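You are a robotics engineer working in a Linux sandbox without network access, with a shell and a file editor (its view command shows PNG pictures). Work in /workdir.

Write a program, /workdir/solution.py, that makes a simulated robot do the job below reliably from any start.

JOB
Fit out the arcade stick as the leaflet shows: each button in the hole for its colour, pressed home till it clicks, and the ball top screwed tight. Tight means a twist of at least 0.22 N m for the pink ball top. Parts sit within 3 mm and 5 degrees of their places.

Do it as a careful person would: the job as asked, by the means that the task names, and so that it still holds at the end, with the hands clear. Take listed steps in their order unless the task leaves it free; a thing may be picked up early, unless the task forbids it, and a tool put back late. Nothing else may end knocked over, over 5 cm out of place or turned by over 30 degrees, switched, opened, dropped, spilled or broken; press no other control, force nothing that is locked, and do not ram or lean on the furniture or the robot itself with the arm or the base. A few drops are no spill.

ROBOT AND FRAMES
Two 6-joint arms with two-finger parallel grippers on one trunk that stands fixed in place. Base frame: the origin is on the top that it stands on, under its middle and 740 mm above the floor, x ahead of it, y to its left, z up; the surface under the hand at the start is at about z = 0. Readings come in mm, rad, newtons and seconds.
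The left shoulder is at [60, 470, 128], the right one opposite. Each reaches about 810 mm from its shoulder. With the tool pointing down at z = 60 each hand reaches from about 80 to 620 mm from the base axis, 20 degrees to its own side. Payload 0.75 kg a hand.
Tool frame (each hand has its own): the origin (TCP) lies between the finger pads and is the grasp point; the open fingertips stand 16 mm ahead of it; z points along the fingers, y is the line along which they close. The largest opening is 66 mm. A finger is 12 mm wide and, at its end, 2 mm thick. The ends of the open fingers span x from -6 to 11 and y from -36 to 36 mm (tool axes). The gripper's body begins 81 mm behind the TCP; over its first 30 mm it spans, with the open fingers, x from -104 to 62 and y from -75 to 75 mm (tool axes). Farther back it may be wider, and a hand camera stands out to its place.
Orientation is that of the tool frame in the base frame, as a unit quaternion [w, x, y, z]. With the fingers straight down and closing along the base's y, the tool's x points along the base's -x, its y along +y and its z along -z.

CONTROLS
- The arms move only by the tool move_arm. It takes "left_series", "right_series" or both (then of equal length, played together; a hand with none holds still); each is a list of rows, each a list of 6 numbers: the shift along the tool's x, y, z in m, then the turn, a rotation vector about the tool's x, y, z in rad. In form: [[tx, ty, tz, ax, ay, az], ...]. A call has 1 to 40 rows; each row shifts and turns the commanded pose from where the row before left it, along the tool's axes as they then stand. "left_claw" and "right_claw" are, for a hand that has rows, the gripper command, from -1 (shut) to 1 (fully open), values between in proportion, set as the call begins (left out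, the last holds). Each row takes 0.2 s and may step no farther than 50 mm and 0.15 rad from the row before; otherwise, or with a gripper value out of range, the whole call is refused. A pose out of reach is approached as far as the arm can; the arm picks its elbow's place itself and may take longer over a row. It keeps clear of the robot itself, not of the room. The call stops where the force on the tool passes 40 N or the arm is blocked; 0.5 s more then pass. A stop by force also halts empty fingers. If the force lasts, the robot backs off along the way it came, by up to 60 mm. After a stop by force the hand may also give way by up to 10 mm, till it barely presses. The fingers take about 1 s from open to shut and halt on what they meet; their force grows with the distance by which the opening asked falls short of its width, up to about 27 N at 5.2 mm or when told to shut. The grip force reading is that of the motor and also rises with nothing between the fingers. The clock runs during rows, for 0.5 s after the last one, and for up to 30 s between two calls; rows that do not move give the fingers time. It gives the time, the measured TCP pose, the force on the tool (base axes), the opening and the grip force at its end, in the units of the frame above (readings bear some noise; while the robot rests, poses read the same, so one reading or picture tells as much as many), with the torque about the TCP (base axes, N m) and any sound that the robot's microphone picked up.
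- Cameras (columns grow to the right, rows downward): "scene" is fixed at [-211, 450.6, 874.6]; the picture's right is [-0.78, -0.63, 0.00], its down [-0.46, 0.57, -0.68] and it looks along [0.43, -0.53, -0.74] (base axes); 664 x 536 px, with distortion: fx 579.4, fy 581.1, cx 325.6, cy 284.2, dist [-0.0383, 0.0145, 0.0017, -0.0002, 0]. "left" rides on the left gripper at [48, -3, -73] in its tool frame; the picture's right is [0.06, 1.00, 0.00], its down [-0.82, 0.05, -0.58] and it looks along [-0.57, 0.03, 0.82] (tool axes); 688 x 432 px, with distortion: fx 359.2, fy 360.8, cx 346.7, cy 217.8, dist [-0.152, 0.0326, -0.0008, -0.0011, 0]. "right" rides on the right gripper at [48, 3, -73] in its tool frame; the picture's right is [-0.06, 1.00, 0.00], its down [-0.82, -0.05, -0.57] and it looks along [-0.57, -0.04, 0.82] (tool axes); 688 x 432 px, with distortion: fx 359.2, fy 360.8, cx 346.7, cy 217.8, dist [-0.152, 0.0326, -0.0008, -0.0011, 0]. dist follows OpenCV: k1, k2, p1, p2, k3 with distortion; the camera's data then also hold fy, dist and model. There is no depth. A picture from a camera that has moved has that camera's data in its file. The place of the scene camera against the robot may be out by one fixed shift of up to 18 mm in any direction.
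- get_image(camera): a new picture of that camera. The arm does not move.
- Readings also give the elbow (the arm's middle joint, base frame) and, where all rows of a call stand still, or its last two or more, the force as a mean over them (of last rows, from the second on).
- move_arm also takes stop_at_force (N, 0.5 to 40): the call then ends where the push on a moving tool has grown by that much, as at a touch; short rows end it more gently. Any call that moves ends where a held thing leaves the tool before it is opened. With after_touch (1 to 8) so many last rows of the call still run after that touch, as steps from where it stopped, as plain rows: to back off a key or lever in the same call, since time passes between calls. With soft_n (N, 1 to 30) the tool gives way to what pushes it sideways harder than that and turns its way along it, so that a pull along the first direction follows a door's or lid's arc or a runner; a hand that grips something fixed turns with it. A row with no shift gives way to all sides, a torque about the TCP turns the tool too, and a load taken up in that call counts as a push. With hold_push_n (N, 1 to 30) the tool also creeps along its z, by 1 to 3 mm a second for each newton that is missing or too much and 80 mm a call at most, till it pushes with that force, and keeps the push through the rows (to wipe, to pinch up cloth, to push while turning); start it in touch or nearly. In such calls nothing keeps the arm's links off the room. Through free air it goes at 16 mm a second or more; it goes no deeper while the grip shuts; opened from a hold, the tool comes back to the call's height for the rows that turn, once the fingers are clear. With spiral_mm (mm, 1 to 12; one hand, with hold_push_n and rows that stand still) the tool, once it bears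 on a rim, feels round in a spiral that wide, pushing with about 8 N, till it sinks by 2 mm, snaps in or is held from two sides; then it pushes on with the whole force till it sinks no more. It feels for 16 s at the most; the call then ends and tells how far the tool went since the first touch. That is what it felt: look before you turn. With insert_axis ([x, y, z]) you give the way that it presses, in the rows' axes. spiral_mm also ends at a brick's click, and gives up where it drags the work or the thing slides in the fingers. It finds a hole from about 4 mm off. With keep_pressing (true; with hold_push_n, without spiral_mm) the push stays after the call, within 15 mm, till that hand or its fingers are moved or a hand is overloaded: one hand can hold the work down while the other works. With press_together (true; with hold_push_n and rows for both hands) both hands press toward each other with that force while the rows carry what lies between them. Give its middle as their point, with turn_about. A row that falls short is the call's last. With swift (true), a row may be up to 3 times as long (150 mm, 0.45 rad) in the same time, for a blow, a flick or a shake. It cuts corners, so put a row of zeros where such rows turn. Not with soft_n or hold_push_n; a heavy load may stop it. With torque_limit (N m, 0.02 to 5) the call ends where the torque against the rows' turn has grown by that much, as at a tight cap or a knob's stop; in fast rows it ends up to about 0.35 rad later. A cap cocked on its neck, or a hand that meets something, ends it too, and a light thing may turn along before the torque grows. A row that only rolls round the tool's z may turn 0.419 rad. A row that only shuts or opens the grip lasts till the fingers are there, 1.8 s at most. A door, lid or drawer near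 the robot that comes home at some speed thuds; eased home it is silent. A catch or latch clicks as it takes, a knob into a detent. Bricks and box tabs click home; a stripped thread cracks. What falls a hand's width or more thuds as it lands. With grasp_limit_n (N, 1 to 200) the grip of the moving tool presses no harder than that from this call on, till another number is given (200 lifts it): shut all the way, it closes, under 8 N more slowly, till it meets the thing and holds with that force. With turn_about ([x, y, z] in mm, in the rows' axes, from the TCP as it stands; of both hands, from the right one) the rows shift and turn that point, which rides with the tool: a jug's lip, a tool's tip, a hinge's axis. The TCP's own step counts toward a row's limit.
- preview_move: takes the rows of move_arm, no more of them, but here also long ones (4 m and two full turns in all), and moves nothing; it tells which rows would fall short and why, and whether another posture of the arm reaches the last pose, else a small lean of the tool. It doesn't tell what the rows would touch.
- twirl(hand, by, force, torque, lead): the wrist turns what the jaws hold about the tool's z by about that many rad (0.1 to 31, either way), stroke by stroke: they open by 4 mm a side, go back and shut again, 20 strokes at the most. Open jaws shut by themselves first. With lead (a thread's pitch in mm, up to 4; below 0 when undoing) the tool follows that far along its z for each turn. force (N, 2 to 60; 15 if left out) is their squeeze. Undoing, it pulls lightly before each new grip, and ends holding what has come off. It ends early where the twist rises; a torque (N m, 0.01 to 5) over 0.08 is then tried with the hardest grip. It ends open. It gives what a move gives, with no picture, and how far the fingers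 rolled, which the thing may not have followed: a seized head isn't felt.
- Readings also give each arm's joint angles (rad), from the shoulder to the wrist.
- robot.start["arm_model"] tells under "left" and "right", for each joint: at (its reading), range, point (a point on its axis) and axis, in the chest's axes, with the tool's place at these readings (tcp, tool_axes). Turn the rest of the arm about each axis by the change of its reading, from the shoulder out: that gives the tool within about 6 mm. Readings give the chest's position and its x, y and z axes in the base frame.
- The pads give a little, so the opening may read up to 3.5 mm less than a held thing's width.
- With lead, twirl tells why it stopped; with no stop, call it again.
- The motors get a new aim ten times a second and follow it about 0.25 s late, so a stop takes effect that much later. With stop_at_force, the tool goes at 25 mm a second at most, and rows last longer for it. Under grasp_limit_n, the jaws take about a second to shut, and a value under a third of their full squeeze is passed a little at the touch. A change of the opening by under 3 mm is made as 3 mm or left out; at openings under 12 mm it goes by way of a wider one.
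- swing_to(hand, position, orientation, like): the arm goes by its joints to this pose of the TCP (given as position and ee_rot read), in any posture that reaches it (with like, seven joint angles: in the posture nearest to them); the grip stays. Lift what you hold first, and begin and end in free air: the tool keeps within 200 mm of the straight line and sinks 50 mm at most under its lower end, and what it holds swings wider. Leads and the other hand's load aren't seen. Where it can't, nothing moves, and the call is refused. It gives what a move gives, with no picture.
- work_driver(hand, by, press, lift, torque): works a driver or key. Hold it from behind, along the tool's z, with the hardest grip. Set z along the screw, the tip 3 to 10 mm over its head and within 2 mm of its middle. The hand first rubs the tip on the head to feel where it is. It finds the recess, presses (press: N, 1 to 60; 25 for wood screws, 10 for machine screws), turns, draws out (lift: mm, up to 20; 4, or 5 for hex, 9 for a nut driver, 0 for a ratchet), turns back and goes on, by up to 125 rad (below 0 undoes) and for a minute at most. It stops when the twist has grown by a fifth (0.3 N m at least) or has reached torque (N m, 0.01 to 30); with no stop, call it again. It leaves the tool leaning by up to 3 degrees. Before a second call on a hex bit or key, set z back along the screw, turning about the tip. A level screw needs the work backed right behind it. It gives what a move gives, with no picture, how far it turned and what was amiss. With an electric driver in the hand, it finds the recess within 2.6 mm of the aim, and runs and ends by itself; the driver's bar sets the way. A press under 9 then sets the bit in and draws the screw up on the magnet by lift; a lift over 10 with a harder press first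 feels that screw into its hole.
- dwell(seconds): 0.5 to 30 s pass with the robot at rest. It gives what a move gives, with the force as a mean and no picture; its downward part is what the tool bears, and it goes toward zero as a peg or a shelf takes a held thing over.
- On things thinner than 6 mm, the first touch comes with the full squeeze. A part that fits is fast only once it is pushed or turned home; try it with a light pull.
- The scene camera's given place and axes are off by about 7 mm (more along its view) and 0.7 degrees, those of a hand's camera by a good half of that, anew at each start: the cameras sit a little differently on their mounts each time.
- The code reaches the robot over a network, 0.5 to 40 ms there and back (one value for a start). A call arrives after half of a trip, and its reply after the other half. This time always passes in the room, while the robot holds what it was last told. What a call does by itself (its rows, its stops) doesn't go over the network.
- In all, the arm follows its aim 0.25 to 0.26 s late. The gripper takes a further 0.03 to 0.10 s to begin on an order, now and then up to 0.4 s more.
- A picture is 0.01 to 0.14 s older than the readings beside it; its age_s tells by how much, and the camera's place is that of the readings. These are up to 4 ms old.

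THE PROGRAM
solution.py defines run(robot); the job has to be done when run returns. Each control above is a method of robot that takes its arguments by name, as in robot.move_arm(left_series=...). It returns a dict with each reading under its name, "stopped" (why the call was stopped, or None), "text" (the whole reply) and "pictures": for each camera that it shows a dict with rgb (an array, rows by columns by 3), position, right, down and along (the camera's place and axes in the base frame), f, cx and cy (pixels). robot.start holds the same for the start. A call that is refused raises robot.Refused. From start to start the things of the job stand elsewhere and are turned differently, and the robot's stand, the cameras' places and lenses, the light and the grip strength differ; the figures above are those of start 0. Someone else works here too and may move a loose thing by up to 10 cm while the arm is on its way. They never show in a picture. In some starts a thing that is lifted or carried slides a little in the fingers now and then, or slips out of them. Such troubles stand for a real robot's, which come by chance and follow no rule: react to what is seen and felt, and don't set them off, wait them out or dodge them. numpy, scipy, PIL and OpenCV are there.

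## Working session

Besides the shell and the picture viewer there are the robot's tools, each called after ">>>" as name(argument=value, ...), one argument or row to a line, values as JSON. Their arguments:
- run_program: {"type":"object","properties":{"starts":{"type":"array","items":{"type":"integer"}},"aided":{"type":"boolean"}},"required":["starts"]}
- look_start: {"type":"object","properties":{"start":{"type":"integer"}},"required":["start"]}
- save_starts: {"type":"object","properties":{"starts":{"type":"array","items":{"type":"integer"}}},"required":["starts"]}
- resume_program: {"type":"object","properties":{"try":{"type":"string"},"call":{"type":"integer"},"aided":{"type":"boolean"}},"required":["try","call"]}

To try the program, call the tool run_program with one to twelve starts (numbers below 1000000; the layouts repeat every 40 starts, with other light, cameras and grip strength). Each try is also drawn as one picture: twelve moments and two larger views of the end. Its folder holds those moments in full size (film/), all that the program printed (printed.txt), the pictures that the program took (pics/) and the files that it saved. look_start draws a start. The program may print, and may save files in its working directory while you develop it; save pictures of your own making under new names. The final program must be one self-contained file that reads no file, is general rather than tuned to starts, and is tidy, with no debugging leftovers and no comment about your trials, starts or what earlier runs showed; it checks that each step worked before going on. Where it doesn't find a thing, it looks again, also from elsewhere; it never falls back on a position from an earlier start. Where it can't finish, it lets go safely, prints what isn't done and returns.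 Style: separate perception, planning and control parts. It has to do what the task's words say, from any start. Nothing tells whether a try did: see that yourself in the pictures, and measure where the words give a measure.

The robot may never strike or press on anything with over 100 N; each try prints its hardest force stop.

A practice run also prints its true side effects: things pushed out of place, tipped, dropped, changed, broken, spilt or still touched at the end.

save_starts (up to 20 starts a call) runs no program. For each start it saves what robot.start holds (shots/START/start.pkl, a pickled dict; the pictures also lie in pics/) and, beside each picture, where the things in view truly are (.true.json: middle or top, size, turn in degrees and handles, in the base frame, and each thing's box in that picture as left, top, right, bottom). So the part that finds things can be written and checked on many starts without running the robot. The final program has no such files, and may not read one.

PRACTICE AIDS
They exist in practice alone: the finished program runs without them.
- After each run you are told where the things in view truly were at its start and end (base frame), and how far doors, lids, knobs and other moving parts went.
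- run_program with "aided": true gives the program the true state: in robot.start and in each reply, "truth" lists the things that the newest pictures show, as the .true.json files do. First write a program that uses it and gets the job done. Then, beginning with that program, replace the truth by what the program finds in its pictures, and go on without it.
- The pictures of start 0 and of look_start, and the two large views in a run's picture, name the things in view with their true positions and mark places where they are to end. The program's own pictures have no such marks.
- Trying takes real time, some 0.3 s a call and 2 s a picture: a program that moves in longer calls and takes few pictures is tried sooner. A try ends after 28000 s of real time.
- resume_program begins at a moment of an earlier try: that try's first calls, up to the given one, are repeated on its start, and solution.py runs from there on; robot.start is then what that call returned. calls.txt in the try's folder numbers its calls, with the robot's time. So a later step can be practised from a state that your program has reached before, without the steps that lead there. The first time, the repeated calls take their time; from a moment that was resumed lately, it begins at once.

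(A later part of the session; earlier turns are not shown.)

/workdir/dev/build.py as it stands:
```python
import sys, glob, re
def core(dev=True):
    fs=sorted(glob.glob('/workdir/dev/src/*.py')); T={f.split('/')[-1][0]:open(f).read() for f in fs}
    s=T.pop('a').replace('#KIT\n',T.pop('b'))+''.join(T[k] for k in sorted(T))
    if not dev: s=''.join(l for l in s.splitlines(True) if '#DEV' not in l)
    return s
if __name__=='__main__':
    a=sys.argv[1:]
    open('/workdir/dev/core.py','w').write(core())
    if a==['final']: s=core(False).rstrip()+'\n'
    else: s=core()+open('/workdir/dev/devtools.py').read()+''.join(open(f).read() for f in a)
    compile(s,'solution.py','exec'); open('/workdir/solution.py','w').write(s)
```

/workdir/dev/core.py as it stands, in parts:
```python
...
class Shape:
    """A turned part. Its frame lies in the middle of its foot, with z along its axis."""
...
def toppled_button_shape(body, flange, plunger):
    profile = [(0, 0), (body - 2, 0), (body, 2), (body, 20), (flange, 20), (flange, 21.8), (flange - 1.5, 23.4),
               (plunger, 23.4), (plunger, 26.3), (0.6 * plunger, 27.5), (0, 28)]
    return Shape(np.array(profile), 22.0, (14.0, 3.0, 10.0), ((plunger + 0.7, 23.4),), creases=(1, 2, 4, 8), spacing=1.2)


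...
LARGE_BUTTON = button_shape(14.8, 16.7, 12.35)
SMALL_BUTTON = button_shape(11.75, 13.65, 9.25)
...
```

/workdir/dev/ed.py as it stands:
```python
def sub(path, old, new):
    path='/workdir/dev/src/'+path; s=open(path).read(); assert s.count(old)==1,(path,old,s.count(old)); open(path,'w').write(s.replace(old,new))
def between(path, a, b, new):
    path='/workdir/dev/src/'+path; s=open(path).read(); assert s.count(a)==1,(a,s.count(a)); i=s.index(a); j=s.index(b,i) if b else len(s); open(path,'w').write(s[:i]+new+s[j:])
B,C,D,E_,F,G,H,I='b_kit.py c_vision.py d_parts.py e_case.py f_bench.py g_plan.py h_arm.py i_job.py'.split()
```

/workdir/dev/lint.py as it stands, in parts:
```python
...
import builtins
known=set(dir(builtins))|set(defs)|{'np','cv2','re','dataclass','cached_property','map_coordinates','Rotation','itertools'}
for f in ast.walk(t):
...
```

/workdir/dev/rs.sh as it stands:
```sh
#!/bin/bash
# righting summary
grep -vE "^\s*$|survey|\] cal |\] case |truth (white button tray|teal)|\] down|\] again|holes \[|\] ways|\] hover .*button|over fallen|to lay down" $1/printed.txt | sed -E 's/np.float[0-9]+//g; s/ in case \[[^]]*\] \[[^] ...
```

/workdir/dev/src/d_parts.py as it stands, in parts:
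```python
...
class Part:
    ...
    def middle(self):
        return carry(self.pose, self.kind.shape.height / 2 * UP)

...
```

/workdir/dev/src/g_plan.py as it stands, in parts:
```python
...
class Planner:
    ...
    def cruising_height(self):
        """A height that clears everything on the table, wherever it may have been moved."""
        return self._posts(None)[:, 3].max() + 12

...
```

```bash
cd /workdir/dev; sed -i "s/'itertools'}/'itertools','replace'}/" lint.py; python3 lint.py; python3 - <<'E'
from build import core
L=core(False).split('\n')
for i,l in enumerate(L):
    if len(l)>120: print(i+1,l)
E
head -5 src/e_case.py; tail -c 200 src/d_parts.py | cat -A | tail -6
```

```text
2290 lines; long: [(70, 121), (87, 121), (1786, 121)]
unused ['run']
blank 757 3 # ---- the case ------------------------
unknown set()
70     return Shape(np.array(profile), 22.0, (14.0, 3.0, 10.0), ((plunger + 0.7, 23.4),), creases=(1, 2, 4, 8), spacing=1.2)
87 TOPPLED = {LARGE_BUTTON: toppled_button_shape(14.8, 16.7, 12.35), SMALL_BUTTON: toppled_button_shape(11.75, 13.65, 9.25),
1786         height = self.planner.cruising_height() + max(18.0, held.middle[2] + held.kind.shape.height / 2 if held else 0.0)
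# ---- the case -----------------------------------------------------------------------


def panel_likeness(picture):
    """1 where a pixel has the panel's dark blue, 0 where it has not."""
    contrast *= (picture.shows(outer) & ~picture.lookup(hidden, outer)).all(axis=1)$
    return contrast.max(), -ways[contrast.argmax()]$
$
$
TRIED = [] #DEV$
$
```

```bash
cd /workdir/dev; cat src/c_vision.py src/e_case.py
```

```text
# =====================================================================================
# Perception
# =====================================================================================

# Where each hand's camera is meant to sit on its tool.
MOUNT = {"left": pose(rot(np.radians([-28.05, -26.42, 83.62])), [47.62, -2.88, -72.27]),
         "right": pose(rot(np.radians([-26.88, -28.51, 90.21])), [47.73, 2.89, -72.64])}

# Corners of a finger's outline in the tool frame, y from its inner face.
FINGER_FAR_ROOT = np.array([-27.36, 7.11, -54.5])
FINGER_FAR_TIP = np.array([-1.55, -0.10, 16.15])
FINGER_NEAR_TIP = np.array([8.10, -0.07, 16.05])
FINGER_OUTER_TIP = np.array([8.06, 2.50, 16.05])
FINGER_OUTER_ROOT = np.array([19.67, 26.05, -40.2])


class Picture:
    """One camera picture with its lens model. The tint is the colour that grey has in it."""

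    def __init__(self, data, tint=np.ones(3)):
        self.rgb = np.minimum(data["rgb"] * (tint.max() / tint), 255)
        self.height, self.width = self.rgb.shape[:2]
        self.focal = np.array([data["f"], data.get("fy", data["f"])], float)
        self.centre = np.array([data["cx"], data["cy"]], float)
        self.dist = np.array(data.get("dist", np.zeros(5)), float)
        axes = np.array([data["right"], data["down"], data["along"]]).T
        self.read_pose = pose(Rotation.from_matrix(axes).as_matrix(), data["position"])
        self.smooth = cv2.GaussianBlur(self.rgb.astype(np.float32), (0, 0), 0.7)
        self.grey = self.smooth.mean(axis=2)
        self.blueness = self.smooth[..., 2] - self.smooth[..., :2].mean(axis=2)

    @cached_property
    def edge_field(self):
        """Per pixel a complex number: its angle is twice that of the edge's normal, its size at most 1."""
        tone = cv2.GaussianBlur(np.sqrt(self.smooth + 4), (0, 0), 0.9)
        slope = cv2.Sobel(tone, -1, 1, 0, scale=1 / 8) + 1j * cv2.Sobel(tone, -1, 0, 1, scale=1 / 8)
        field = (slope ** 2).mean(axis=2)
        return field / (np.abs(field) + 0.12 ** 2)

    def project(self, points):
        """Pixels of points that are given in the camera's frame."""
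        depth = np.maximum(points[..., 2], 1.0)
        x, y = points[..., 0] / depth, points[..., 1] / depth
        r = np.minimum(x * x + y * y, 2.5)
        k1, k2, p1, p2 = self.dist[:4]
        k = 1 + k1 * r + k2 * r * r
        u = x * k + 2 * p1 * x * y + p2 * (r + 2 * x * x)
        v = y * k + p1 * (r + 2 * y * y) + 2 * p2 * x * y
        return np.stack([u, v], axis=-1) * self.focal + self.centre

    def shows(self, pixels, margin=2.0):
        return ((pixels[..., 0] > margin) & (pixels[..., 0] < self.width - 1 - margin)
                & (pixels[..., 1] > margin) & (pixels[..., 1] < self.height - 1 - margin))

    def lookup(self, plane, pixels):
        """The plane's values at the nearest pixels."""
        i = np.clip(np.round(pixels), 0, [self.width - 1, self.height - 1]).astype(int)
        return plane[i[..., 1], i[..., 0]]

    def blank(self):
        return np.zeros((self.height, self.width), np.uint8)


def sample(plane, pixels):
    return map_coordinates(plane, [pixels[..., 1], pixels[..., 0]], order=1, mode="nearest")


def grown(mask, by):
    return cv2.dilate(mask.astype(np.uint8), np.ones((2 * by + 1, 2 * by + 1), np.uint8)) > 0


def scan_lines(pixels, normals, reach):
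    """Offsets, a quarter pixel apart, and the pixels at them across an outline."""
    offsets = np.arange(-reach - 2, reach + 2.01, 0.25)
    return offsets[8:-8], pixels[:, None] + normals[:, None] * offsets[None, :, None]


def step_of(values):
    return values[:, 12:-4] - values[:, 4:-12]


def ridge_of(values):
    return values[:, 8:-8] - 0.5 * (values[:, 16:] + values[:, :-16])


def peak_of(response, offsets):
    """Offset and height of each row's peak; the height is 0 where it lies at the row's end."""
    best, height = response.argmax(axis=1), response.max(axis=1)
    near = np.abs(np.arange(len(offsets))[None] - best[:, None]) <= 6
    weight = np.clip(response - 0.6 * height[:, None], 0, None) * near
    inner = (best > 0) & (best < len(offsets) - 1)
    return weight @ offsets / np.maximum(weight.sum(axis=1), 1e-9), height * inner


@dataclass
class Edges:
    """Points of a model's outline with the pixels where the picture shows them."""
    points: np.ndarray
    pixels: np.ndarray
    normals: np.ndarray
    sought: int

    @staticmethod
    def joined(some):
        return Edges(*(np.vstack([getattr(e, name) for e in some]) for name in ("points", "pixels", "normals")),
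                     sum(e.sought for e in some))

    def misfit(self, picture, to_camera):
        return ((picture.project(carry(to_camera, self.points)) - self.pixels) * self.normals).sum(axis=1)


def outline_in(picture, to_camera, points, tangents):
    """Pixels and picture normals of model points, and which of them lie in the picture."""
    seen = carry(to_camera, points)
    pixels = picture.project(seen)
    along = unit(picture.project(carry(to_camera, points + 0.01 * tangents)) - pixels)
    inside = picture.shows(pixels, 4) & (unit(seen)[:, 2] > 0.55)
    return pixels, np.c_[along[:, 1], -along[:, 0]], inside


def fit_to_edges(picture, place, find_edges, start, covariance, reaches, guess=None, noise=0.5):
    """Fit the numbers x, known as start +- covariance, so that the model at place(x) lies on its edges.

    Returns x, its covariance, the number of edge points that agree and the number looked for.
    """
    x, prior = np.array(start if guess is None else guess, float), np.linalg.inv(covariance)
    information, agreeing, sought = prior, 0, 0
    nudges = 1e-5 * np.eye(6)
    for reach in reaches:
        edges = find_edges(place(x), reach)
        if len(edges.points) < 6:
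            return np.array(start, float), covariance, 0, edges.sought
        back = inverse(place(x))
        H = np.array([six(back @ place(x + d)) for d in 1e-5 * np.eye(len(x))]).T / 1e-5
        for _ in range(4):
            T = place(x)
            misfit = edges.misfit(picture, T)
            J = np.array([edges.misfit(picture, T @ small_pose(d)) - misfit for d in nudges]).T / 1e-5 @ H
            weight = 1 / (1 + (misfit / max(0.5, reach / 4)) ** 2) / max(noise, reach / 4) ** 2
            information = prior + J.T @ (J * weight[:, None])
            x = x - np.linalg.solve(information, J.T @ (weight * misfit) + prior @ (x - start))
        agreeing, sought = int((np.abs(edges.misfit(picture, place(x))) < 1.0).sum()), edges.sought
    return x, np.linalg.inv(information), agreeing, sought


# ---- the robot's own fingers --------------------------------------------------------


def finger_outline(gap):
    """Points and tangents of the straight edges of both fingers, in the tool frame."""
    lines = ((FINGER_OUTER_TIP, FINGER_OUTER_ROOT, 18), (FINGER_FAR_TIP, FINGER_NEAR_TIP, 8),
             (FINGER_FAR_ROOT, FINGER_FAR_TIP, 18))
    points, tangents = [], []
    for side in (1, -1):
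        for a, b, count in lines:
            share = np.linspace(0.12, 0.88, count)[:, None]
            points.append((a + share * (b - a) + [0, gap / 2, 0]) * [1, side, 1])
            tangents.append(np.tile(unit(b - a) * [side, 1, side], (count, 1)))
    return np.vstack(points), np.vstack(tangents)


def finger_edges(picture, gap, to_camera, reach):
    points, tangents = finger_outline(gap)
    pixels, normals, inside = outline_in(picture, to_camera, points, tangents)
    offsets, lines = scan_lines(pixels, normals, reach)
    offset, height = peak_of(step_of(sample(picture.grey, lines)), offsets)
    ok = inside & (height > 12)
    return Edges(points[ok], (pixels + offset[:, None] * normals)[ok], normals[ok], int(inside.sum()))


def rough_mount_shift(picture, hand, gap):
    """Search widely for the shift of the camera on its mount that puts the fingers where they show."""
    points, tangents = finger_outline(gap)
    to_camera = inverse(MOUNT[hand])
    normals = outline_in(picture, to_camera, points, tangents)[1]
    across = np.arange(-10, 10.1, 0.8)
    grid = np.stack(np.meshgrid(across, across, np.arange(-16, 16.1, 2.0)), axis=-1).reshape(-1, 3)
    pixels = picture.project(carry(to_camera, points)[None] - grid[:, None])
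    shade = np.log(picture.grey + 10)
    contrast = sample(shade, pixels + 3 * normals) - sample(shade, pixels - 3 * normals)
    return MOUNT[hand][:3, :3] @ grid[np.clip(contrast, -0.6, 0.6).sum(axis=1).argmax()]


def finger_mask(picture, gap, to_camera, margin=5):
    """The pixels that the fingers and their carriages may cover."""
    mask = picture.blank()
    corners = np.array([FINGER_FAR_ROOT, FINGER_FAR_TIP, FINGER_NEAR_TIP, FINGER_OUTER_TIP, FINGER_OUTER_ROOT])
    for side in (1, -1):
        c = (corners + [0, gap / 2, 0]) * [1, side, 1]
        line = picture.project(carry(to_camera, np.vstack([np.linspace(a, b, 10) for a, b in zip(c, c[1:])])))
        edge, below = picture.width / 2 + side * picture.width, 2 * picture.height
        knuckle = line[-1, 1] - (0 if gap > 50 else 35)
        rest = [[line[-1, 0], knuckle], [edge, knuckle], [edge, below], [line[0, 0], below]]
        cv2.fillPoly(mask, [np.vstack([line, rest]).round().astype(np.int32)], 1)
    return grown(mask, margin)


def finger_tint(picture, gap, to_camera):
    """The colour that the grey fingers have in a picture."""
    inside = ~grown(~finger_mask(picture, gap, to_camera, 0), 8)
    inside[int(0.7 * picture.height):] = False
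    colours = picture.smooth[inside]
    return colours[colours.max(axis=1) < 2 * np.median(colours) + 20].mean(axis=0) + 6


# ---- the case -----------------------------------------------------------------------


def panel_likeness(picture):
    """1 where a pixel has the panel's dark blue, 0 where it has not."""
    red, green, blue = cv2.split(cv2.GaussianBlur(picture.smooth, (0, 0), 0.8) + 6)
    blueish, reddish = np.log(blue / green), np.abs(np.log(red / green))
    return (np.clip((blueish - 0.11) / 0.12, 0, 1) * np.clip((0.9 - blueish) / 0.15, 0, 1)
            * np.clip((0.3 - reddish) / 0.1, 0, 1)).astype(np.float32)


def search_case(picture, camera, hidden, centre, radius=200.0, cell=2.5):
    """Match the panel's pattern to the picture as seen from above. Returns score and (x, y, yaw)."""
    border = int(190 / cell)
    steps = np.arange(-border - int(radius / cell), border + int(radius / cell) + 1) * cell
    x, y = np.meshgrid(centre[0] + steps, centre[1] + steps)
    seen = carry(inverse(camera), np.stack([x, y, np.full(x.shape, PANEL_HEIGHT)], axis=-1))
    pixels = picture.project(seen)
    known = picture.shows(pixels) & (unit(seen)[..., 2] > 0.55) & ~picture.lookup(hidden, pixels)
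    top = ((sample(panel_likeness(picture), pixels) - 0.5) * known).astype(np.float32)
    gx, gy = np.meshgrid(*[np.arange(-border, border + 1) * cell] * 2)
    best = (-1.0, None)
    for yaw in np.radians(np.arange(0, 360, 3)):
        u, v = gx * np.cos(yaw) + gy * np.sin(yaw), gy * np.cos(yaw) - gx * np.sin(yaw)
        beyond = np.maximum(np.abs(u) - PANEL_HALF[0], np.abs(v) - PANEL_HALF[1])
        pattern = np.select([beyond < 0, beyond < 18], [1, -1], 0).astype(np.float32)
        for hx, hy, hole_radius in HOLES:
            pattern[np.hypot(u - hx, v - hy) < hole_radius] = -3
        scores = cv2.matchTemplate(top, pattern, cv2.TM_CCORR) * 2 / np.abs(pattern).sum()
        _, score, _, (i, j) = cv2.minMaxLoc(scores)
        if score > best[0]:
            best = (score, np.array([x[0, i + border], y[j + border, 0], wrap(yaw)]))
    return best


def case_marks(open_holes):
    """Points and tangents of the open holes' rims and of the white lines, and which are lines."""
    rims = [HOLE_PLACES[k] + HOLES[k, 2] * circle(32) for k in open_holes]
    along = np.linspace(-112, 112, 32)
    lines = [SHAFT + RING_RADIUS * circle(96)] + [np.c_[along, np.full(32, y), np.zeros(32)] for y in STRIPES]
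    tangents = [np.cross(circle(32), UP)] * len(rims) + [np.cross(circle(96), UP), np.tile([1.0, 0, 0], (96, 1))]
    points = np.vstack(rims + lines)
    return points, np.vstack(tangents), np.arange(len(points)) >= 32 * len(rims)


def case_edges(picture, seated, hidden, to_camera, reach):
    """The edges of the panel's holes and lines, and of the buttons that are seated in it."""
    points, tangents, is_line = case_marks([k for k in range(len(HOLES)) if k not in seated])
    pixels, normals, inside = outline_in(picture, to_camera, points, tangents)
    inside &= ~picture.lookup(hidden, pixels)
    offsets, lines = scan_lines(pixels, normals, reach)
    response = np.where(is_line[:, None], 0.5 * ridge_of(sample(picture.grey, lines)),
                        step_of(sample(picture.blueness, lines)))
    offset, height = peak_of(response, offsets)
    found = pixels + offset[:, None] * normals
    ok = inside & (height > 4) & picture.shows(found) & ~picture.lookup(hidden, found)
    edges = [Edges(points[ok], found[ok], normals[ok], int(inside.sum()))]
    for hole, kind in seated.items():
        foot = HOLE_PLACES[hole] - BUTTON_DEPTH * UP
        edges.append(part_edges(picture, kind.shape, hidden, to_camera @ pose(None, foot), reach, BUTTON_DEPTH, 28))
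        edges[-1].points += foot
    return Edges.joined(edges)


# ---- calibration --------------------------------------------------------------------


class Calibration:
    """A Kalman filter for the place of the case and for the errors in each arm's readings.

    Per arm it holds joint offsets, the camera's error on its mount, sag that grows with reach,
    and some play that is forgotten as the hand moves on.
    """

    CASE = slice(0, 3)
    CASE_SPREAD = np.array([25.0, 25.0, 0.1])
    PLAY_SPREAD = np.array([0.35, 0.35, 0.35, 0.0015, 0.0015, 0.001])
    ARM_SPREAD = np.r_[0.02, 0.015, 0.015, 0.05, 0.035, 0.06, [4.0] * 3, [0.005] * 3, 0.006, 0.006, PLAY_SPREAD]

    def __init__(self, chains):
        self.chains = chains
        self.tint = dict.fromkeys(HANDS, np.ones(3))
        size = len(self.ARM_SPREAD)
        self.block = {hand: 3 + size * k + np.arange(size) for k, hand in enumerate(HANDS)}
        self.x = np.zeros(3 + 2 * size)
        self.x[:2] = TABLE_MIDDLE[:2]
        self.covariance = np.diag(np.r_[20 * self.CASE_SPREAD, self.ARM_SPREAD, self.ARM_SPREAD] ** 2)

    def _arm(self, hand, x):
        return (self.x if x is None else x)[self.block[hand]]

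    def case(self, x=None):
        cx, cy, yaw = (self.x if x is None else x)[self.CASE]
        return pose(rot([0, 0, yaw]), [cx, cy, PANEL_HEIGHT])

    def mount(self, hand, x=None):
        error = self._arm(hand, x)[6:12]
        return pose(rot(error[3:]) @ MOUNT[hand][:3, :3], MOUNT[hand][:3, 3] + error[:3])

    def joint_error(self, hand, q, x=None):
        arm, chain = self._arm(hand, x), self.chains[hand]
        reach = norm((chain.wrist(chain.forward(q)) - chain.shoulder)[:2])
        return arm[:6] + np.r_[0, arm[12:14], 0, 0, 0] * (reach - 450) / 200

    def tool(self, hand, q, x=None):
        """The true pose of the tool when the motors read q."""
        T = self.chains[hand].forward(q + self.joint_error(hand, q, x))
        return T @ small_pose(self._arm(hand, x)[14:])

    def camera(self, hand, q, x=None):
        return self.tool(hand, q, x) @ self.mount(hand, x)

    def motors_for(self, hand, target, seed):
        """The motor readings at which the tool truly has the target pose."""
        wanted = target @ inverse(small_pose(self._arm(hand, None)[14:]))
        q = self.chains[hand].solve(wanted, seed + self.joint_error(hand, seed))
        return q - self.joint_error(hand, q - self.joint_error(hand, seed))

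    def moved(self, hand, distance):
        keep = np.exp(-distance / 120.0)
        play = self.block[hand][14:]
        self.x[play] *= keep
        self.covariance[play, :] *= keep
        self.covariance[:, play] *= keep
        self.covariance[play, play] += (1 - keep ** 2) * self.PLAY_SPREAD ** 2

    def _put_case(self, x, y, yaw):
        """Forget where the case was and start again from a rough place."""
        self.x[self.CASE] = x, y, self.x[2] + wrap(yaw - self.x[2])
        self.covariance[self.CASE, :] = self.covariance[:, self.CASE] = 0
        self.covariance[self.CASE, self.CASE] = np.diag(self.CASE_SPREAD ** 2)

    def loosen_case(self, shift):
        """Allow for the case having slid by about so much."""
        self.covariance[self.CASE, self.CASE] += np.diag([shift, shift, shift / 100]) ** 2

    def _fit(self, picture, place, find_edges, guess, reaches, least, share):
        x, covariance, agreeing, sought = fit_to_edges(picture, place, find_edges, self.x, self.covariance, reaches,
                                                       guess)
        self.last = (agreeing, sought) #DEV
        if agreeing < max(least, share * sought):
            return False
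        self.x, self.covariance = x, (covariance + covariance.T) / 2
        return True

    def meet_camera(self, hand, picture, gap):
        """Learn a camera's place on the tool and its tint from its first picture."""
        guess = self.x.copy()
        guess[self.block[hand][6:9]] = rough_mount_shift(picture, hand, gap)
        self.tint[hand] = finger_tint(picture, gap, inverse(self.mount(hand, guess)))
        self.see_fingers(hand, picture, gap, guess)

    def see_fingers(self, hand, picture, gap, guess=None):
        """Learn the camera's place on the tool from the outline of the open fingers."""
        return self._fit(picture, lambda x: inverse(self.mount(hand, x)),
                         lambda T, reach: finger_edges(picture, gap, T, reach), guess, (6, 4, 3, 2), 40, 0.55)

    def see_case(self, hand, q, picture, seated, hidden, reaches, guess=None):
        """Learn from the holes and white lines of the panel. False if they are not where expected."""
        return self._fit(picture, lambda x: inverse(self.camera(hand, q, x)) @ self.case(x),
                         lambda T, reach: case_edges(picture, seated, hidden, T, reach), guess, reaches, 26, 0.6)

    def find_case(self, hand, q, picture, seated, hidden):
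        """Search the picture for the case. It counts as moved only where the arm's errors cannot explain its place."""
        camera = self.camera(hand, q)
        aim = camera[:3, 3] + camera[:3, 2] * (camera[2, 3] - PANEL_HEIGHT) * 0.8
        score, place = search_case(picture, camera, hidden, aim)
        self.score = score #DEV
        if score < 0.2:
            return False
        before = self.x.copy(), self.covariance.copy()
        self._put_case(*place)
        found = self.see_case(hand, q, picture, seated, hidden, (12, 10, 8, 5, 3, 2, 2))
        moved, (self.x, self.covariance) = (self.x, self.covariance), before
        if found:
            still = self.see_case(hand, q, picture, seated, hidden, (4, 4, 3, 2, 2), moved[0])
            change = self.x - before[0]
            self.score = (score, still, change @ np.linalg.solve(before[1], change)) #DEV
            if not still or change @ np.linalg.solve(before[1], change) > 30:
                self.x, self.covariance = moved
        return found
```

```bash
cd /workdir/dev; python3 - <<'E'
from ed import *
sub(B,'''    return Shape(np.array(profile), 22.0, (14.0, 3.0, 10.0), ((plunger + 0.7, 23.4),), creases=(1, 2, 4, 8), spacing=1.2)''',
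'''    marks = ((plunger + 0.7, 23.4),)
    return Shape(np.array(profile), 22.0, (14.0, 3.0, 10.0), marks, creases=(1, 2, 4, 8), spacing=1.2)''')
sub(B,'''TOPPLED = {LARGE_BUTTON: toppled_button_shape(14.8, 16.7, 12.35), SMALL_BUTTON: toppled_button_shape(11.75, 13.65, 9.25),
''','''TOPPLED = {LARGE_BUTTON: toppled_button_shape(14.8, 16.7, 12.35),
           SMALL_BUTTON: toppled_button_shape(11.75, 13.65, 9.25),
''')
sub(I,'''        height = self.planner.cruising_height() + max(18.0, held.middle[2] + held.kind.shape.height / 2 if held else 0.0)
''','''        overhang = max(18.0, held.middle[2] + held.kind.shape.height / 2) if held else 18.0
        height = self.planner.cruising_height() + overhang
''')
sub(D,'''

TRIED = [] #DEV

''','''

TRIED = [] #DEV
''')
E
python3 lint.py; cd ..; python3 dev/build.py dev/e16.py
```

```text
2292 lines; long: []
unused ['run']
unknown set()
```

>>> run_program(
  starts=[3,6,10,14],
  aided=true,
)

```text
start 3: the program ran to its end; ended at 860 s after 343 calls; force stops 0; side effects: none; picture: runs/037_start3/film.png
truly, at the start (base frame, mm): arcade stick case middle [281.0, -64.0, 44.0], turned -96.0 degrees; shaft sleeve middle [323.0, 162.0, 17.0], turned -94.0 degrees; dust washer middle [328.0, 237.0, 17.0], turned -94.0 degrees; red arcade button middle [300.0, -355.0, 18.0], turned -90.0 degrees; yellow arcade button middle [225.0, -280.0, 18.0], turned -90.0 degrees; green arcade button middle [375.0, -355.0, 18.0], turned -90.0 degrees; blue arcade button middle [225.0, -430.0, 18.0], turned -90.0 degrees; yellow arcade button middle [300.0, -430.0, 18.0], turned -90.0 degrees; blue arcade button middle [375.0, -280.0, 18.0], turned -90.0 degrees; red arcade button middle [225.0, -355.0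, 18.0], turned -90.0 degrees; green arcade button middle [300.0, -280.0, 18.0], turned -90.0 degrees; small white button middle [228.0, 243.0, 18.0], turned -94.0 degrees; small orange button middle [223.0, 168.0, 18.0], turned -94.0 degrees; small white button middle [233.0, 318.0, 18.0], turned -94.0 degrees; pink ball top middle [333.0, 312.0, 20.0], turned -94.0 degrees; purple t-shirt middle [592.0, 438.0, 44.0], its own corners (two of the hem, then the upper outer ends) [[498.0, 430.0, 3.0], [602.0, 456.0, 2.0], [511.0, 309.0, 12.0], [523.0, 497.0, 1.0]], the middle of its top edge [702.0, 406.0, 5.0], 12% lying open
truly, at the end (base frame, mm): arcade stick case middle [281.0, -64.0, 44.0], turned -96.0 degrees; shaft sleeve middle [225.0, 40.0, 67.0], turned 33.0 degrees; dust washer middle [328.0, 237.0, 17.0], turned -92.0 degrees; red arcade button middle [347.0, -36.0, 68.0], turned 114.0 degrees; yellow arcade button middle [225.0, -280.0, 18.0], turned -90.0 degrees; green arcade button middle [375.0, -355.0, 18.0], turned -90.0 degrees; blue arcade button middle [225.0, -430.0, 18.0], turned -90.0 degrees; yellow arcade button middle [300.0, -430.0, 18.0], turned -90.0 degrees; blue arcade button middle [375.0, -280.0, 18.0], turned -90.0 degrees; red arcade button middle [225.0, -355.0, 18.0], turned -90.0 degrees; green arcade button middle [300.0, -280.0, 18.0], turned -90.0 degrees; small white button middle [228.0, 243.0, 18.0], turned -94.0 degrees; small orange button middle [224.0, 168.0, 18.0], turned -94.0 degrees; small white button middle [233.0, 317.0, 18.0], turned -94.0 degrees; pink ball top middle [278.0, -51.0, 63.0], turned -147.0 degrees; white button tray middle [315.0, -360.0, 6.0], turned -90.0 degrees
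t sleeve [225.0, 40.0, 67.0] in case [-98.34 -62.16  13.  ] [54.0, 79.0] tilt 180 yaw 33.0
Trouble: the shaft sleeve is not where it was
[340 850s] === RESULT shaft sleeve the shaft sleeve is not where it was
   truth shaft sleeve [225.0, 40.0, 67.0] in case [-98.34 -62.16  13.  ] [54.0, 79.0] tilt 180 yaw 33.0
[343 860s] toppled? []
[343 860s] trouble the small white button is not where it was
                                                                                                                                                                                                                                                                                                                                                                                                                                                                                                                                                                                                                                                                                                                                                                                                                                                                                                                                                                                                                                                                                                                                                                                                                                                                                                                                                                                                                                                                                                                                                                                                                                                                                                                                                                                                                                                                                                                                                                                                                                                                                  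                                                                                                  .

start 6: the program ran to its end; ended at 503 s after 211 calls; force stops 0; side effects: none; picture: runs/037_start6/film.png
truly, at the start (base frame, mm): arcade stick case middle [289.0, -59.0, 44.0], turned 15.0 degrees; shaft sleeve middle [350.0, 175.0, 17.0], turned -88.0 degrees; dust washer middle [347.0, 250.0, 17.0], turned -88.0 degrees; red arcade button middle [314.0, -383.0, 18.0], turned 132.0 degrees; yellow arcade button middle [220.0, -287.0, 18.0], turned -90.0 degrees; green arcade button middle [370.0, -362.0, 18.0], turned -90.0 degrees; blue arcade button middle [220.0, -437.0, 18.0], turned -90.0 degrees; yellow arcade button middle [295.0, -437.0, 18.0], turned -90.0 degrees; blue arcade button middle [370.0, -287.0, 18.0], turned -90.0 degrees; red arcade button middle [220.0, -362.0, 18.0], turned -90.0 degrees; green arcade button middle [295.0, -287.0, 18.0], turned -90.0 degrees; small white button middle [247.0, 246.0, 18.0], turned -88.0 degrees; small orange button middle [250.0, 171.0, 18.0], turned -88.0 degrees; small white button middle [244.0, 321.0, 18.0], turned -88.0 degrees; pink ball top middle [344.0, 325.0, 20.0], turned -88.0 degrees; white button tray middle [310.0, -367.0, 6.0], turned -90.0 degrees
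truly, at the end (base frame, mm): arcade stick case middle [289.0, -59.0, 44.0], turned 15.0 degrees; shaft sleeve middle [190.0, -29.0, 67.0], turned -55.0 degrees; dust washer middle [278.0, 304.0, 5.0], turned -112.0 degrees; red arcade button middle [216.0, -148.0, 68.0], turned -102.0 degrees; yellow arcade button middle [220.0, -287.0, 18.0], turned -90.0 degrees; green arcade button middle [370.0, -362.0, 18.0], turned -90.0 degrees; blue arcade button middle [220.0, -437.0, 18.0], turned -90.0 degrees; yellow arcade button middle [295.0, -437.0, 18.0], turned -90.0 degrees; blue arcade button middle [370.0, -287.0, 18.0], turned -90.0 degrees; red arcade button middle [220.0, -362.0, 18.0], turned -90.0 degrees; green arcade button middle [295.0, -287.0, 18.0], turned -90.0 degrees; small white button middle [246.0, 248.0, 18.0], turned -88.0 degrees; small orange button middle [250.0, 177.0, 18.0], turned -87.0 degrees; small white button middle [243.0, 323.0, 18.0], turned -88.0 degrees; pink ball top middle [479.0, 481.0, 16.0], turned -47.0 degrees; white button tray middle [310.0, -367.0, 6.0], turned -90.0 degrees
 sleeve [190.0, -29.0, 67.0] in case [-87.69  57.33  13.  ] [54.0, 79.0] tilt 0 yaw -55.0
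[208 497s] hover shaft sleeve [190.7 -30.9  54.8] q0.96 moved [3.1  0.06 0.79]
[208 497s] === RESULT shaft sleeve None
   truth shaft sleeve [190.0, -29.0, 67.0] in case [-87.71  57.24  13.  ] [54.0, 79.0] tilt 0 yaw -55.0
[211 503s] toppled? []
[211 503s] trouble the small white button is not where it was
                                                                                                                                                                                                                                                                                                                                                                                                                                                                                                                                                                                                                                                                                                                                                                                                                                                                                                                                                                                                                                                                                                                                                                                                                                                                                                                                                                                                                                                                                                                                                                                                                                                                                                                                                                                                                                                                                                                                                                                                                                                                                                                                                                            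        .

start 10: the program ran to its end; ended at 400 s after 165 calls; force stops 0; side effects: none; picture: runs/037_start10/film.png
truly, at the start (base frame, mm): arcade stick case middle [258.0, -161.0, 44.0], turned 152.0 degrees; shaft sleeve middle [350.0, 74.0, 17.0], turned -85.0 degrees; dust washer middle [344.0, 148.0, 17.0], turned -85.0 degrees; red arcade button middle [287.0, -454.0, 18.0], turned 91.0 degrees; yellow arcade button middle [225.0, -380.0, 18.0], turned -90.0 degrees; green arcade button middle [375.0, -455.0, 18.0], turned -90.0 degrees; blue arcade button middle [225.0, -530.0, 18.0], turned -90.0 degrees; yellow arcade button middle [300.0, -530.0, 18.0], turned -90.0 degrees; blue arcade button middle [375.0, -380.0, 18.0], turned -90.0 degrees; red arcade button middle [225.0, -455.0, 18.0], turned -90.0 degrees; green arcade button middle [300.0, -380.0, 18.0], turned -90.0 degrees; small white button middle [244.0, 140.0, 18.0], turned -85.0 degrees; small orange button middle [250.0, 66.0, 18.0], turned -85.0 degrees; small white button middle [238.0, 215.0, 18.0], turned -85.0 degrees; white button tray middle [315.0, -460.0, 6.0], turned -90.0 degrees; purple t-shirt middle [592.0, 338.0, 44.0], its own corners (two of the hem, then the upper outer ends) [[498.0, 330.0, 3.0], [602.0, 356.0, 2.0], [511.0, 209.0, 12.0], [523.0, 397.0, 1.0]], the middle of its top edge [702.0, 306.0, 5.0], 12% lying open
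truly, at the end (base frame, mm): arcade stick case middle [258.0, -161.0, 44.0], turned 152.0 degrees; shaft sleeve middle [350.0, 74.0, 17.0], turned -85.0 degrees; dust washer middle [344.0, 148.0, 17.0], turned -85.0 degrees; red arcade button middle [287.0, -454.0, 18.0], turned 91.0 degrees; yellow arcade button middle [225.0, -380.0, 18.0], turned -90.0 degrees; green arcade button middle [270.0, -230.0, 68.0], turned -48.0 degrees; blue arcade button middle [225.0, -530.0, 18.0], turned -90.0 degrees; yellow arcade button middle [300.0, -530.0, 18.0], turned -90.0 degrees; blue arcade button middle [375.0, -380.0, 18.0], turned -90.0 degrees; red arcade button middle [225.0, -455.0, 18.0], turned -90.0 degrees; green arcade button middle [300.0, -380.0, 18.0], turned -90.0 degrees; small white button middle [244.0, 140.0, 18.0], turned -85.0 degrees; small orange button middle [250.0, 66.0, 18.0], turned -85.0 degrees; pink ball top middle [332.0, -247.0, 70.0], turned 44.0 degrees; white button tray middle [315.0, -460.0, 6.0], turned -90.0 degrees; arcade stick leaflet middle [585.0, -120.0, 133.0], turned -89.0 degrees
  truth pink ball top [332.0, -247.0, 70.0] in case [-106.47   36.23   16.  ] [49.0, 92.0] tilt 108 yaw 44.0
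[164 398s] hover ball top [ 328.  -252.4   54.8] q1.00 moved [14.65 15.9   0.78]
Trouble: the ball top has rolled over
[164 398s] === RESULT ball top the ball top has rolled over
   truth pink ball top [332.0, -247.0, 70.0] in case [-106.19   36.53   16.  ] [49.0, 92.0] tilt 108 yaw 44.0
                                                                                                                                                                                                                                                                                                                                                                                                                                                                                                                                                                                                                                                                                                                                                                                                                                                                                                                                                                                                                                                                                                                                                                                                                                                                                                                                                                                                                                                                                                                                                                                                                                                                                                                                                                                                                                                                                                                                                                                                                                                                                                                                                                                    .

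start 14: the program ran to its end; ended at 1235 s after 501 calls; force stops 0; side effects: none; picture: runs/037_start14/film.png
truly, at the start (base frame, mm): arcade stick case middle [239.0, -107.0, 44.0], turned 98.0 degrees; dust washer middle [334.0, 209.0, 17.0], turned -88.0 degrees; red arcade button middle [300.0, -405.0, 18.0], turned -90.0 degrees; yellow arcade button middle [225.0, -330.0, 18.0], turned -90.0 degrees; green arcade button middle [375.0, -405.0, 18.0], turned -90.0 degrees; blue arcade button middle [225.0, -480.0, 18.0], turned -90.0 degrees; yellow arcade button middle [300.0, -480.0, 18.0], turned -90.0 degrees; blue arcade button middle [375.0, -330.0, 18.0], turned -90.0 degrees; red arcade button middle [225.0, -405.0, 18.0], turned -90.0 degrees; green arcade button middle [300.0, -330.0, 18.0], turned -90.0 degrees; small white button middle [234.0, 206.0, 18.0], turned -88.0 degrees; small orange button middle [236.0, 131.0, 18.0], turned -88.0 degrees; small white button middle [232.0, 281.0, 18.0], turned -88.0 degrees; pink ball top middle [332.0, 284.0, 20.0], turned -88.0 degrees; white button tray middle [315.0, -410.0, 6.0], turned -90.0 degrees; purple t-shirt middle [592.0, 388.0, 44.0], its own corners (two of the hem, then the upper outer ends) [[498.0, 380.0, 3.0], [602.0, 406.0, 2.0], [511.0, 259.0, 12.0], [523.0, 447.0, 1.0]], the middle of its top edge [702.0, 356.0, 5.0], 12% lying open
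truly, at the end (base frame, mm): arcade stick case middle [320.0, -84.0, 44.0], turned 102.0 degrees; shaft sleeve middle [190.0, -30.0, 6.0], turned -176.0 degrees; dust washer middle [335.0, 210.0, 17.0], turned -89.0 degrees; red arcade button middle [300.0, -405.0, 18.0], turned -90.0 degrees; yellow arcade button middle [225.0, -330.0, 18.0], turned -90.0 degrees; green arcade button middle [375.0, -405.0, 18.0], turned -90.0 degrees; blue arcade button middle [225.0, -480.0, 18.0], turned -90.0 degrees; yellow arcade button middle [300.0, -480.0, 18.0], turned -90.0 degrees; blue arcade button middle [375.0, -330.0, 18.0], turned -90.0 degrees; red arcade button middle [225.0, -405.0, 18.0], turned -90.0 degrees; green arcade button middle [227.0, -202.0, 14.0], turned -68.0 degrees; small white button middle [233.0, 207.0, 18.0], turned -88.0 degrees; small orange button middle [285.0, -181.0, 68.0], turned 136.0 degrees; small white button middle [231.0, 282.0, 18.0], turned -88.0 degrees; white button tray middle [315.0, -410.0, 6.0], turned -90.0 degrees; teal lever tray middle [293.0, 209.0, 11.0], turned -88.0 degrees
 -530.  210.] [blue button [ 377.5 -328.9    0.2] q0.88, green button [ 377.9 -404.3    1.3] q0.88]
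[500 1233s] survey right [ 170. -530.  210.] [yellow button [ 301.8 -480.2    5. ] q0.96, green button [ 377.  -404.7    2.6] q0.96, red button [ 301.5 -405.3    3.6] q0.95, blue button [ 227.5 -480.6    4.2] q0.88]
[500 1233s] toppled? []
[500 1233s] === RESULT ball top no ball top is to be seen
                                                                                                                                                                                                                                                                                                                                                                                                                                                                                                                                                                                                                                                                                                                                                                                                                                                                                                                                                                                                                                                                                                                                                                                                                                                                                                                                                                                                                                                                                                                                                                                                                                                                                                                                                                                                                                                                                                                                                                                                                                                                                                                                                                                    .
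```

```bash
cd /workdir; for s in 3 6; do echo "#### $s"; dev/rs.sh runs/037_start$s 140; done
```

```text
#### 3
[22 52s] hover ball top [327. 311.7 3.9] q1.00 moved [-0.45 0.44 0.72]
[25 58s] gripped 33.0
[28 66s] === DROPPED ball top
 truth pink ball top [278.0, -51.0, 63.0] tilt 48
[33 74s] toppled? []
[80 169s] toppled? []
[80 169s] === RESULT ball top no ball top is to be seen
 truth pink ball top [278.0, -51.0, 63.0] tilt 48
[86 180s] gripped 31.8
[88 187s] === DROPPED red button
 truth red button [239.0, -48.0, 64.0] tilt 114
 truth red button [225.0, -355.0, 18.0] tilt 0
[93 194s] toppled? [red button [245.9 -48.6 71. ] q0.80 FALLEN? 124 axis [-0.81 0.15 -0.57]]
[99 220s] examined red button [246.4 -48.7 69.7] q0.86 FALLEN 116 axis [-0.9 0.07 -0.44]
 truth red button [238.0, -48.0, 63.0] tilt 117
 truth red button [225.0, -355.0, 18.0] tilt 0
[104 245s] gripped 28.1
[108 254s] set down red button [343. -34.3 61.9] q1.00 FALLEN 36 axis [-0.48 0.36 0.8 ] 53.65712146574732 [ 0.1 0.17 -0.33]
 truth red button [347.0, -36.0, 68.0] tilt 0
 truth red button [225.0, -355.0, 18.0] tilt 0
[117 271s] examined red button [344.3 -36. 54.3] q0.85
 truth red button [347.0, -36.0, 68.0] tilt 0
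 truth red button [225.0, -355.0, 18.0] tilt 0
 truth red button [347.0, -36.0, 68.0] tilt 0
 truth red button [225.0, -355.0, 18.0] tilt 0
[121 288s] === RESULT red button None
 truth red button [347.0, -36.0, 68.0] tilt 0
 truth red button [225.0, -355.0, 18.0] tilt 0
[125 298s] hover shaft sleeve [318.1 163.7 4.9] q1.00 moved [2.6 0.88 3.24]
[128 304s] gripped 12.0
[130 308s] << heard: thud
[130 308s] === DROPPED shaft sleeve
 truth shaft sleeve [322.0, 206.0, 10.0] tilt 90
[135 316s] toppled? [shaft sleeve [322.9 221.1 3.4] q0.73 FALLEN? 89 axis [-0.23 -0.97 0.01]]
[141 340s] examined shaft sleeve [320.3 219.4 9.1] q0.81 FALLEN 83 axis [-0.18 -0.98 0.12]
 truth shaft sleeve [322.0, 206.0, 10.0] tilt 90
[147 359s] gripped 11.3
[151 369s] set down shaft sleeve [217.3 46.6 57.5] q1.00 FALLEN 28 axis [ 0.33 -0.35 0.88] 54.42491451649258 [-0.34 -0.36 0.43]
 truth shaft sleeve [230.0, 37.0, 60.0] tilt 90
[160 389s] examined shaft sleeve [218.1 47.6 60.3] q0.80 FALLEN 94 axis [ 0.69 -0.72 -0.08]
 truth shaft sleeve [230.0, 37.0, 60.0] tilt 90
[166 411s] gripped 11.3
[170 420s] set down shaft sleeve [221.1 40.3 57.1] q1.00 56.08457913356333 [-0.01 0.17 2. ]
 truth shaft sleeve [225.0, 40.0, 67.0] tilt 180
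[175 426s] toppled? [shaft sleeve [ 444.8 -229.7 4.3] q0.73 FALLEN? 71 axis [-0.79 0.52 0.31]]
Trouble: the shaft sleeve is not where it was
[182 450s] examined None
 truth shaft sleeve [225.0, 40.0, 67.0] tilt 180
Trouble: the shaft sleeve is not where it was
[228 536s] toppled? [shaft sleeve [261. 370.7 -2.7] q0.67 FALLEN? 70 axis [-0.9 0.26 0.34]]
[234 583s] examined None
 truth shaft sleeve [225.0, 40.0, 67.0] tilt 180
Trouble: the shaft sleeve is not where it was
[280 667s] toppled? [shaft sleeve [ 166.4 -457.6 -13.8] q0.62 FALLEN? 10 axis [-0.11 -0.15 0.98]]
[286 713s] examined None
 truth shaft sleeve [225.0, 40.0, 67.0] tilt 180
Trouble: the shaft sleeve is not where it was
[333 806s] toppled? [shaft sleeve [ 205.7 -340.5 12.3] q0.66 FALLEN? 94 axis [-0.01 -1. -0.07]]
[339 850s] examined None
 truth shaft sleeve [225.0, 40.0, 67.0] tilt 180
Trouble: the shaft sleeve is not where it was
[340 850s] === RESULT shaft sleeve the shaft sleeve is not where it was
 truth shaft sleeve [225.0, 40.0, 67.0] tilt 180
[343 860s] toppled? []
[343 860s] trouble the small white button is not where it was
 .
#### 6
[22 52s] hover ball top [349.2 326.4 1.8] q1.00 moved [ 1.56 -2.56 -1.96]
[25 58s] gripped 33.1
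[27 64s] === DROPPED ball top
 truth pink ball top [415.0, 451.0, 18.0] tilt 44
[32 72s] toppled? []
[76 158s] toppled? []
[76 158s] === RESULT ball top no ball top is to be seen
 truth pink ball top [479.0, 481.0, 16.0] tilt 125
[81 168s] gripped 31.9
[83 175s] === DROPPED red button
 truth red button [346.0, -32.0, 62.0] tilt 44
 truth red button [220.0, -362.0, 18.0] tilt 0
[88 182s] toppled? [red button [352. -40.8 50.1] q0.82 FALLEN? 39 axis [-0.15 0.62 0.77]]
[94 206s] examined red button [348.8 -43. 51.2] q0.87 FALLEN 43 axis [-0.15 0.67 0.73]
 truth red button [346.0, -32.0, 62.0] tilt 44
 truth red button [220.0, -362.0, 18.0] tilt 0
[99 224s] gripped 31.5
[103 234s] set down red button [ 217.6 -148.4 54.4] q1.00 53.3213719158598 [-0.28 -0.11 -0.74]
 truth red button [216.0, -148.0, 68.0] tilt 0
[108 240s] === RESULT red button None
 truth red button [216.0, -148.0, 68.0] tilt 0
 truth red button [220.0, -362.0, 18.0] tilt 0
[111 246s] hover shaft sleeve [352.4 172.3 2.8] q1.00 moved [-1.05 -3.91 0.89]
[113 250s] gripped 12.0
[116 259s] << heard: thud
[116 259s] === DROPPED shaft sleeve
 truth shaft sleeve [251.0, 143.0, 10.0] tilt 90
[121 267s] toppled? []
[167 364s] toppled? [shaft sleeve [263.4 147.8 9.6] q0.94 FALLEN? 88 axis [-0.84 -0.55 0.02]]
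[173 412s] examined shaft sleeve [262.6 147.7 9. ] q0.87 FALLEN 88 axis [-0.84 -0.55 0.02]
 truth shaft sleeve [251.0, 143.0, 10.0] tilt 90
[179 429s] gripped 11.4
[183 439s] set down shaft sleeve [196.6 -21.5 56.1] q1.00 FALLEN 25 axis [ 0.05 -0.44 0.9 ] 53.32076489421331 [-0.16 0.82 -0.67]
[185 442s] SURPRISE [-0. 0. 0.02 -0.01 -0.02] 2.1213105217892014
 truth shaft sleeve [198.0, -32.0, 60.0] tilt 90
[193 462s] examined shaft sleeve [198.2 -18.9 58. ] q0.86 FALLEN 91 axis [ 0.11 -0.99 -0.03]
 truth shaft sleeve [198.0, -32.0, 60.0] tilt 90
[199 480s] gripped 11.4
[203 489s] set down shaft sleeve [189.6 -30.4 56. ] q1.00 54.98157591134799 [-0.68 0.91 0.9 ]
 truth shaft sleeve [190.0, -29.0, 67.0] tilt 0
[208 497s] hover shaft sleeve [190.7 -30.9 54.8] q0.96 moved [3.1 0.06 0.79]
[208 497s] === RESULT shaft sleeve None
 truth shaft sleeve [190.0, -29.0, 67.0] tilt 0
[211 503s] toppled? []
[211 503s] trouble the small white button is not where it was
 .
```

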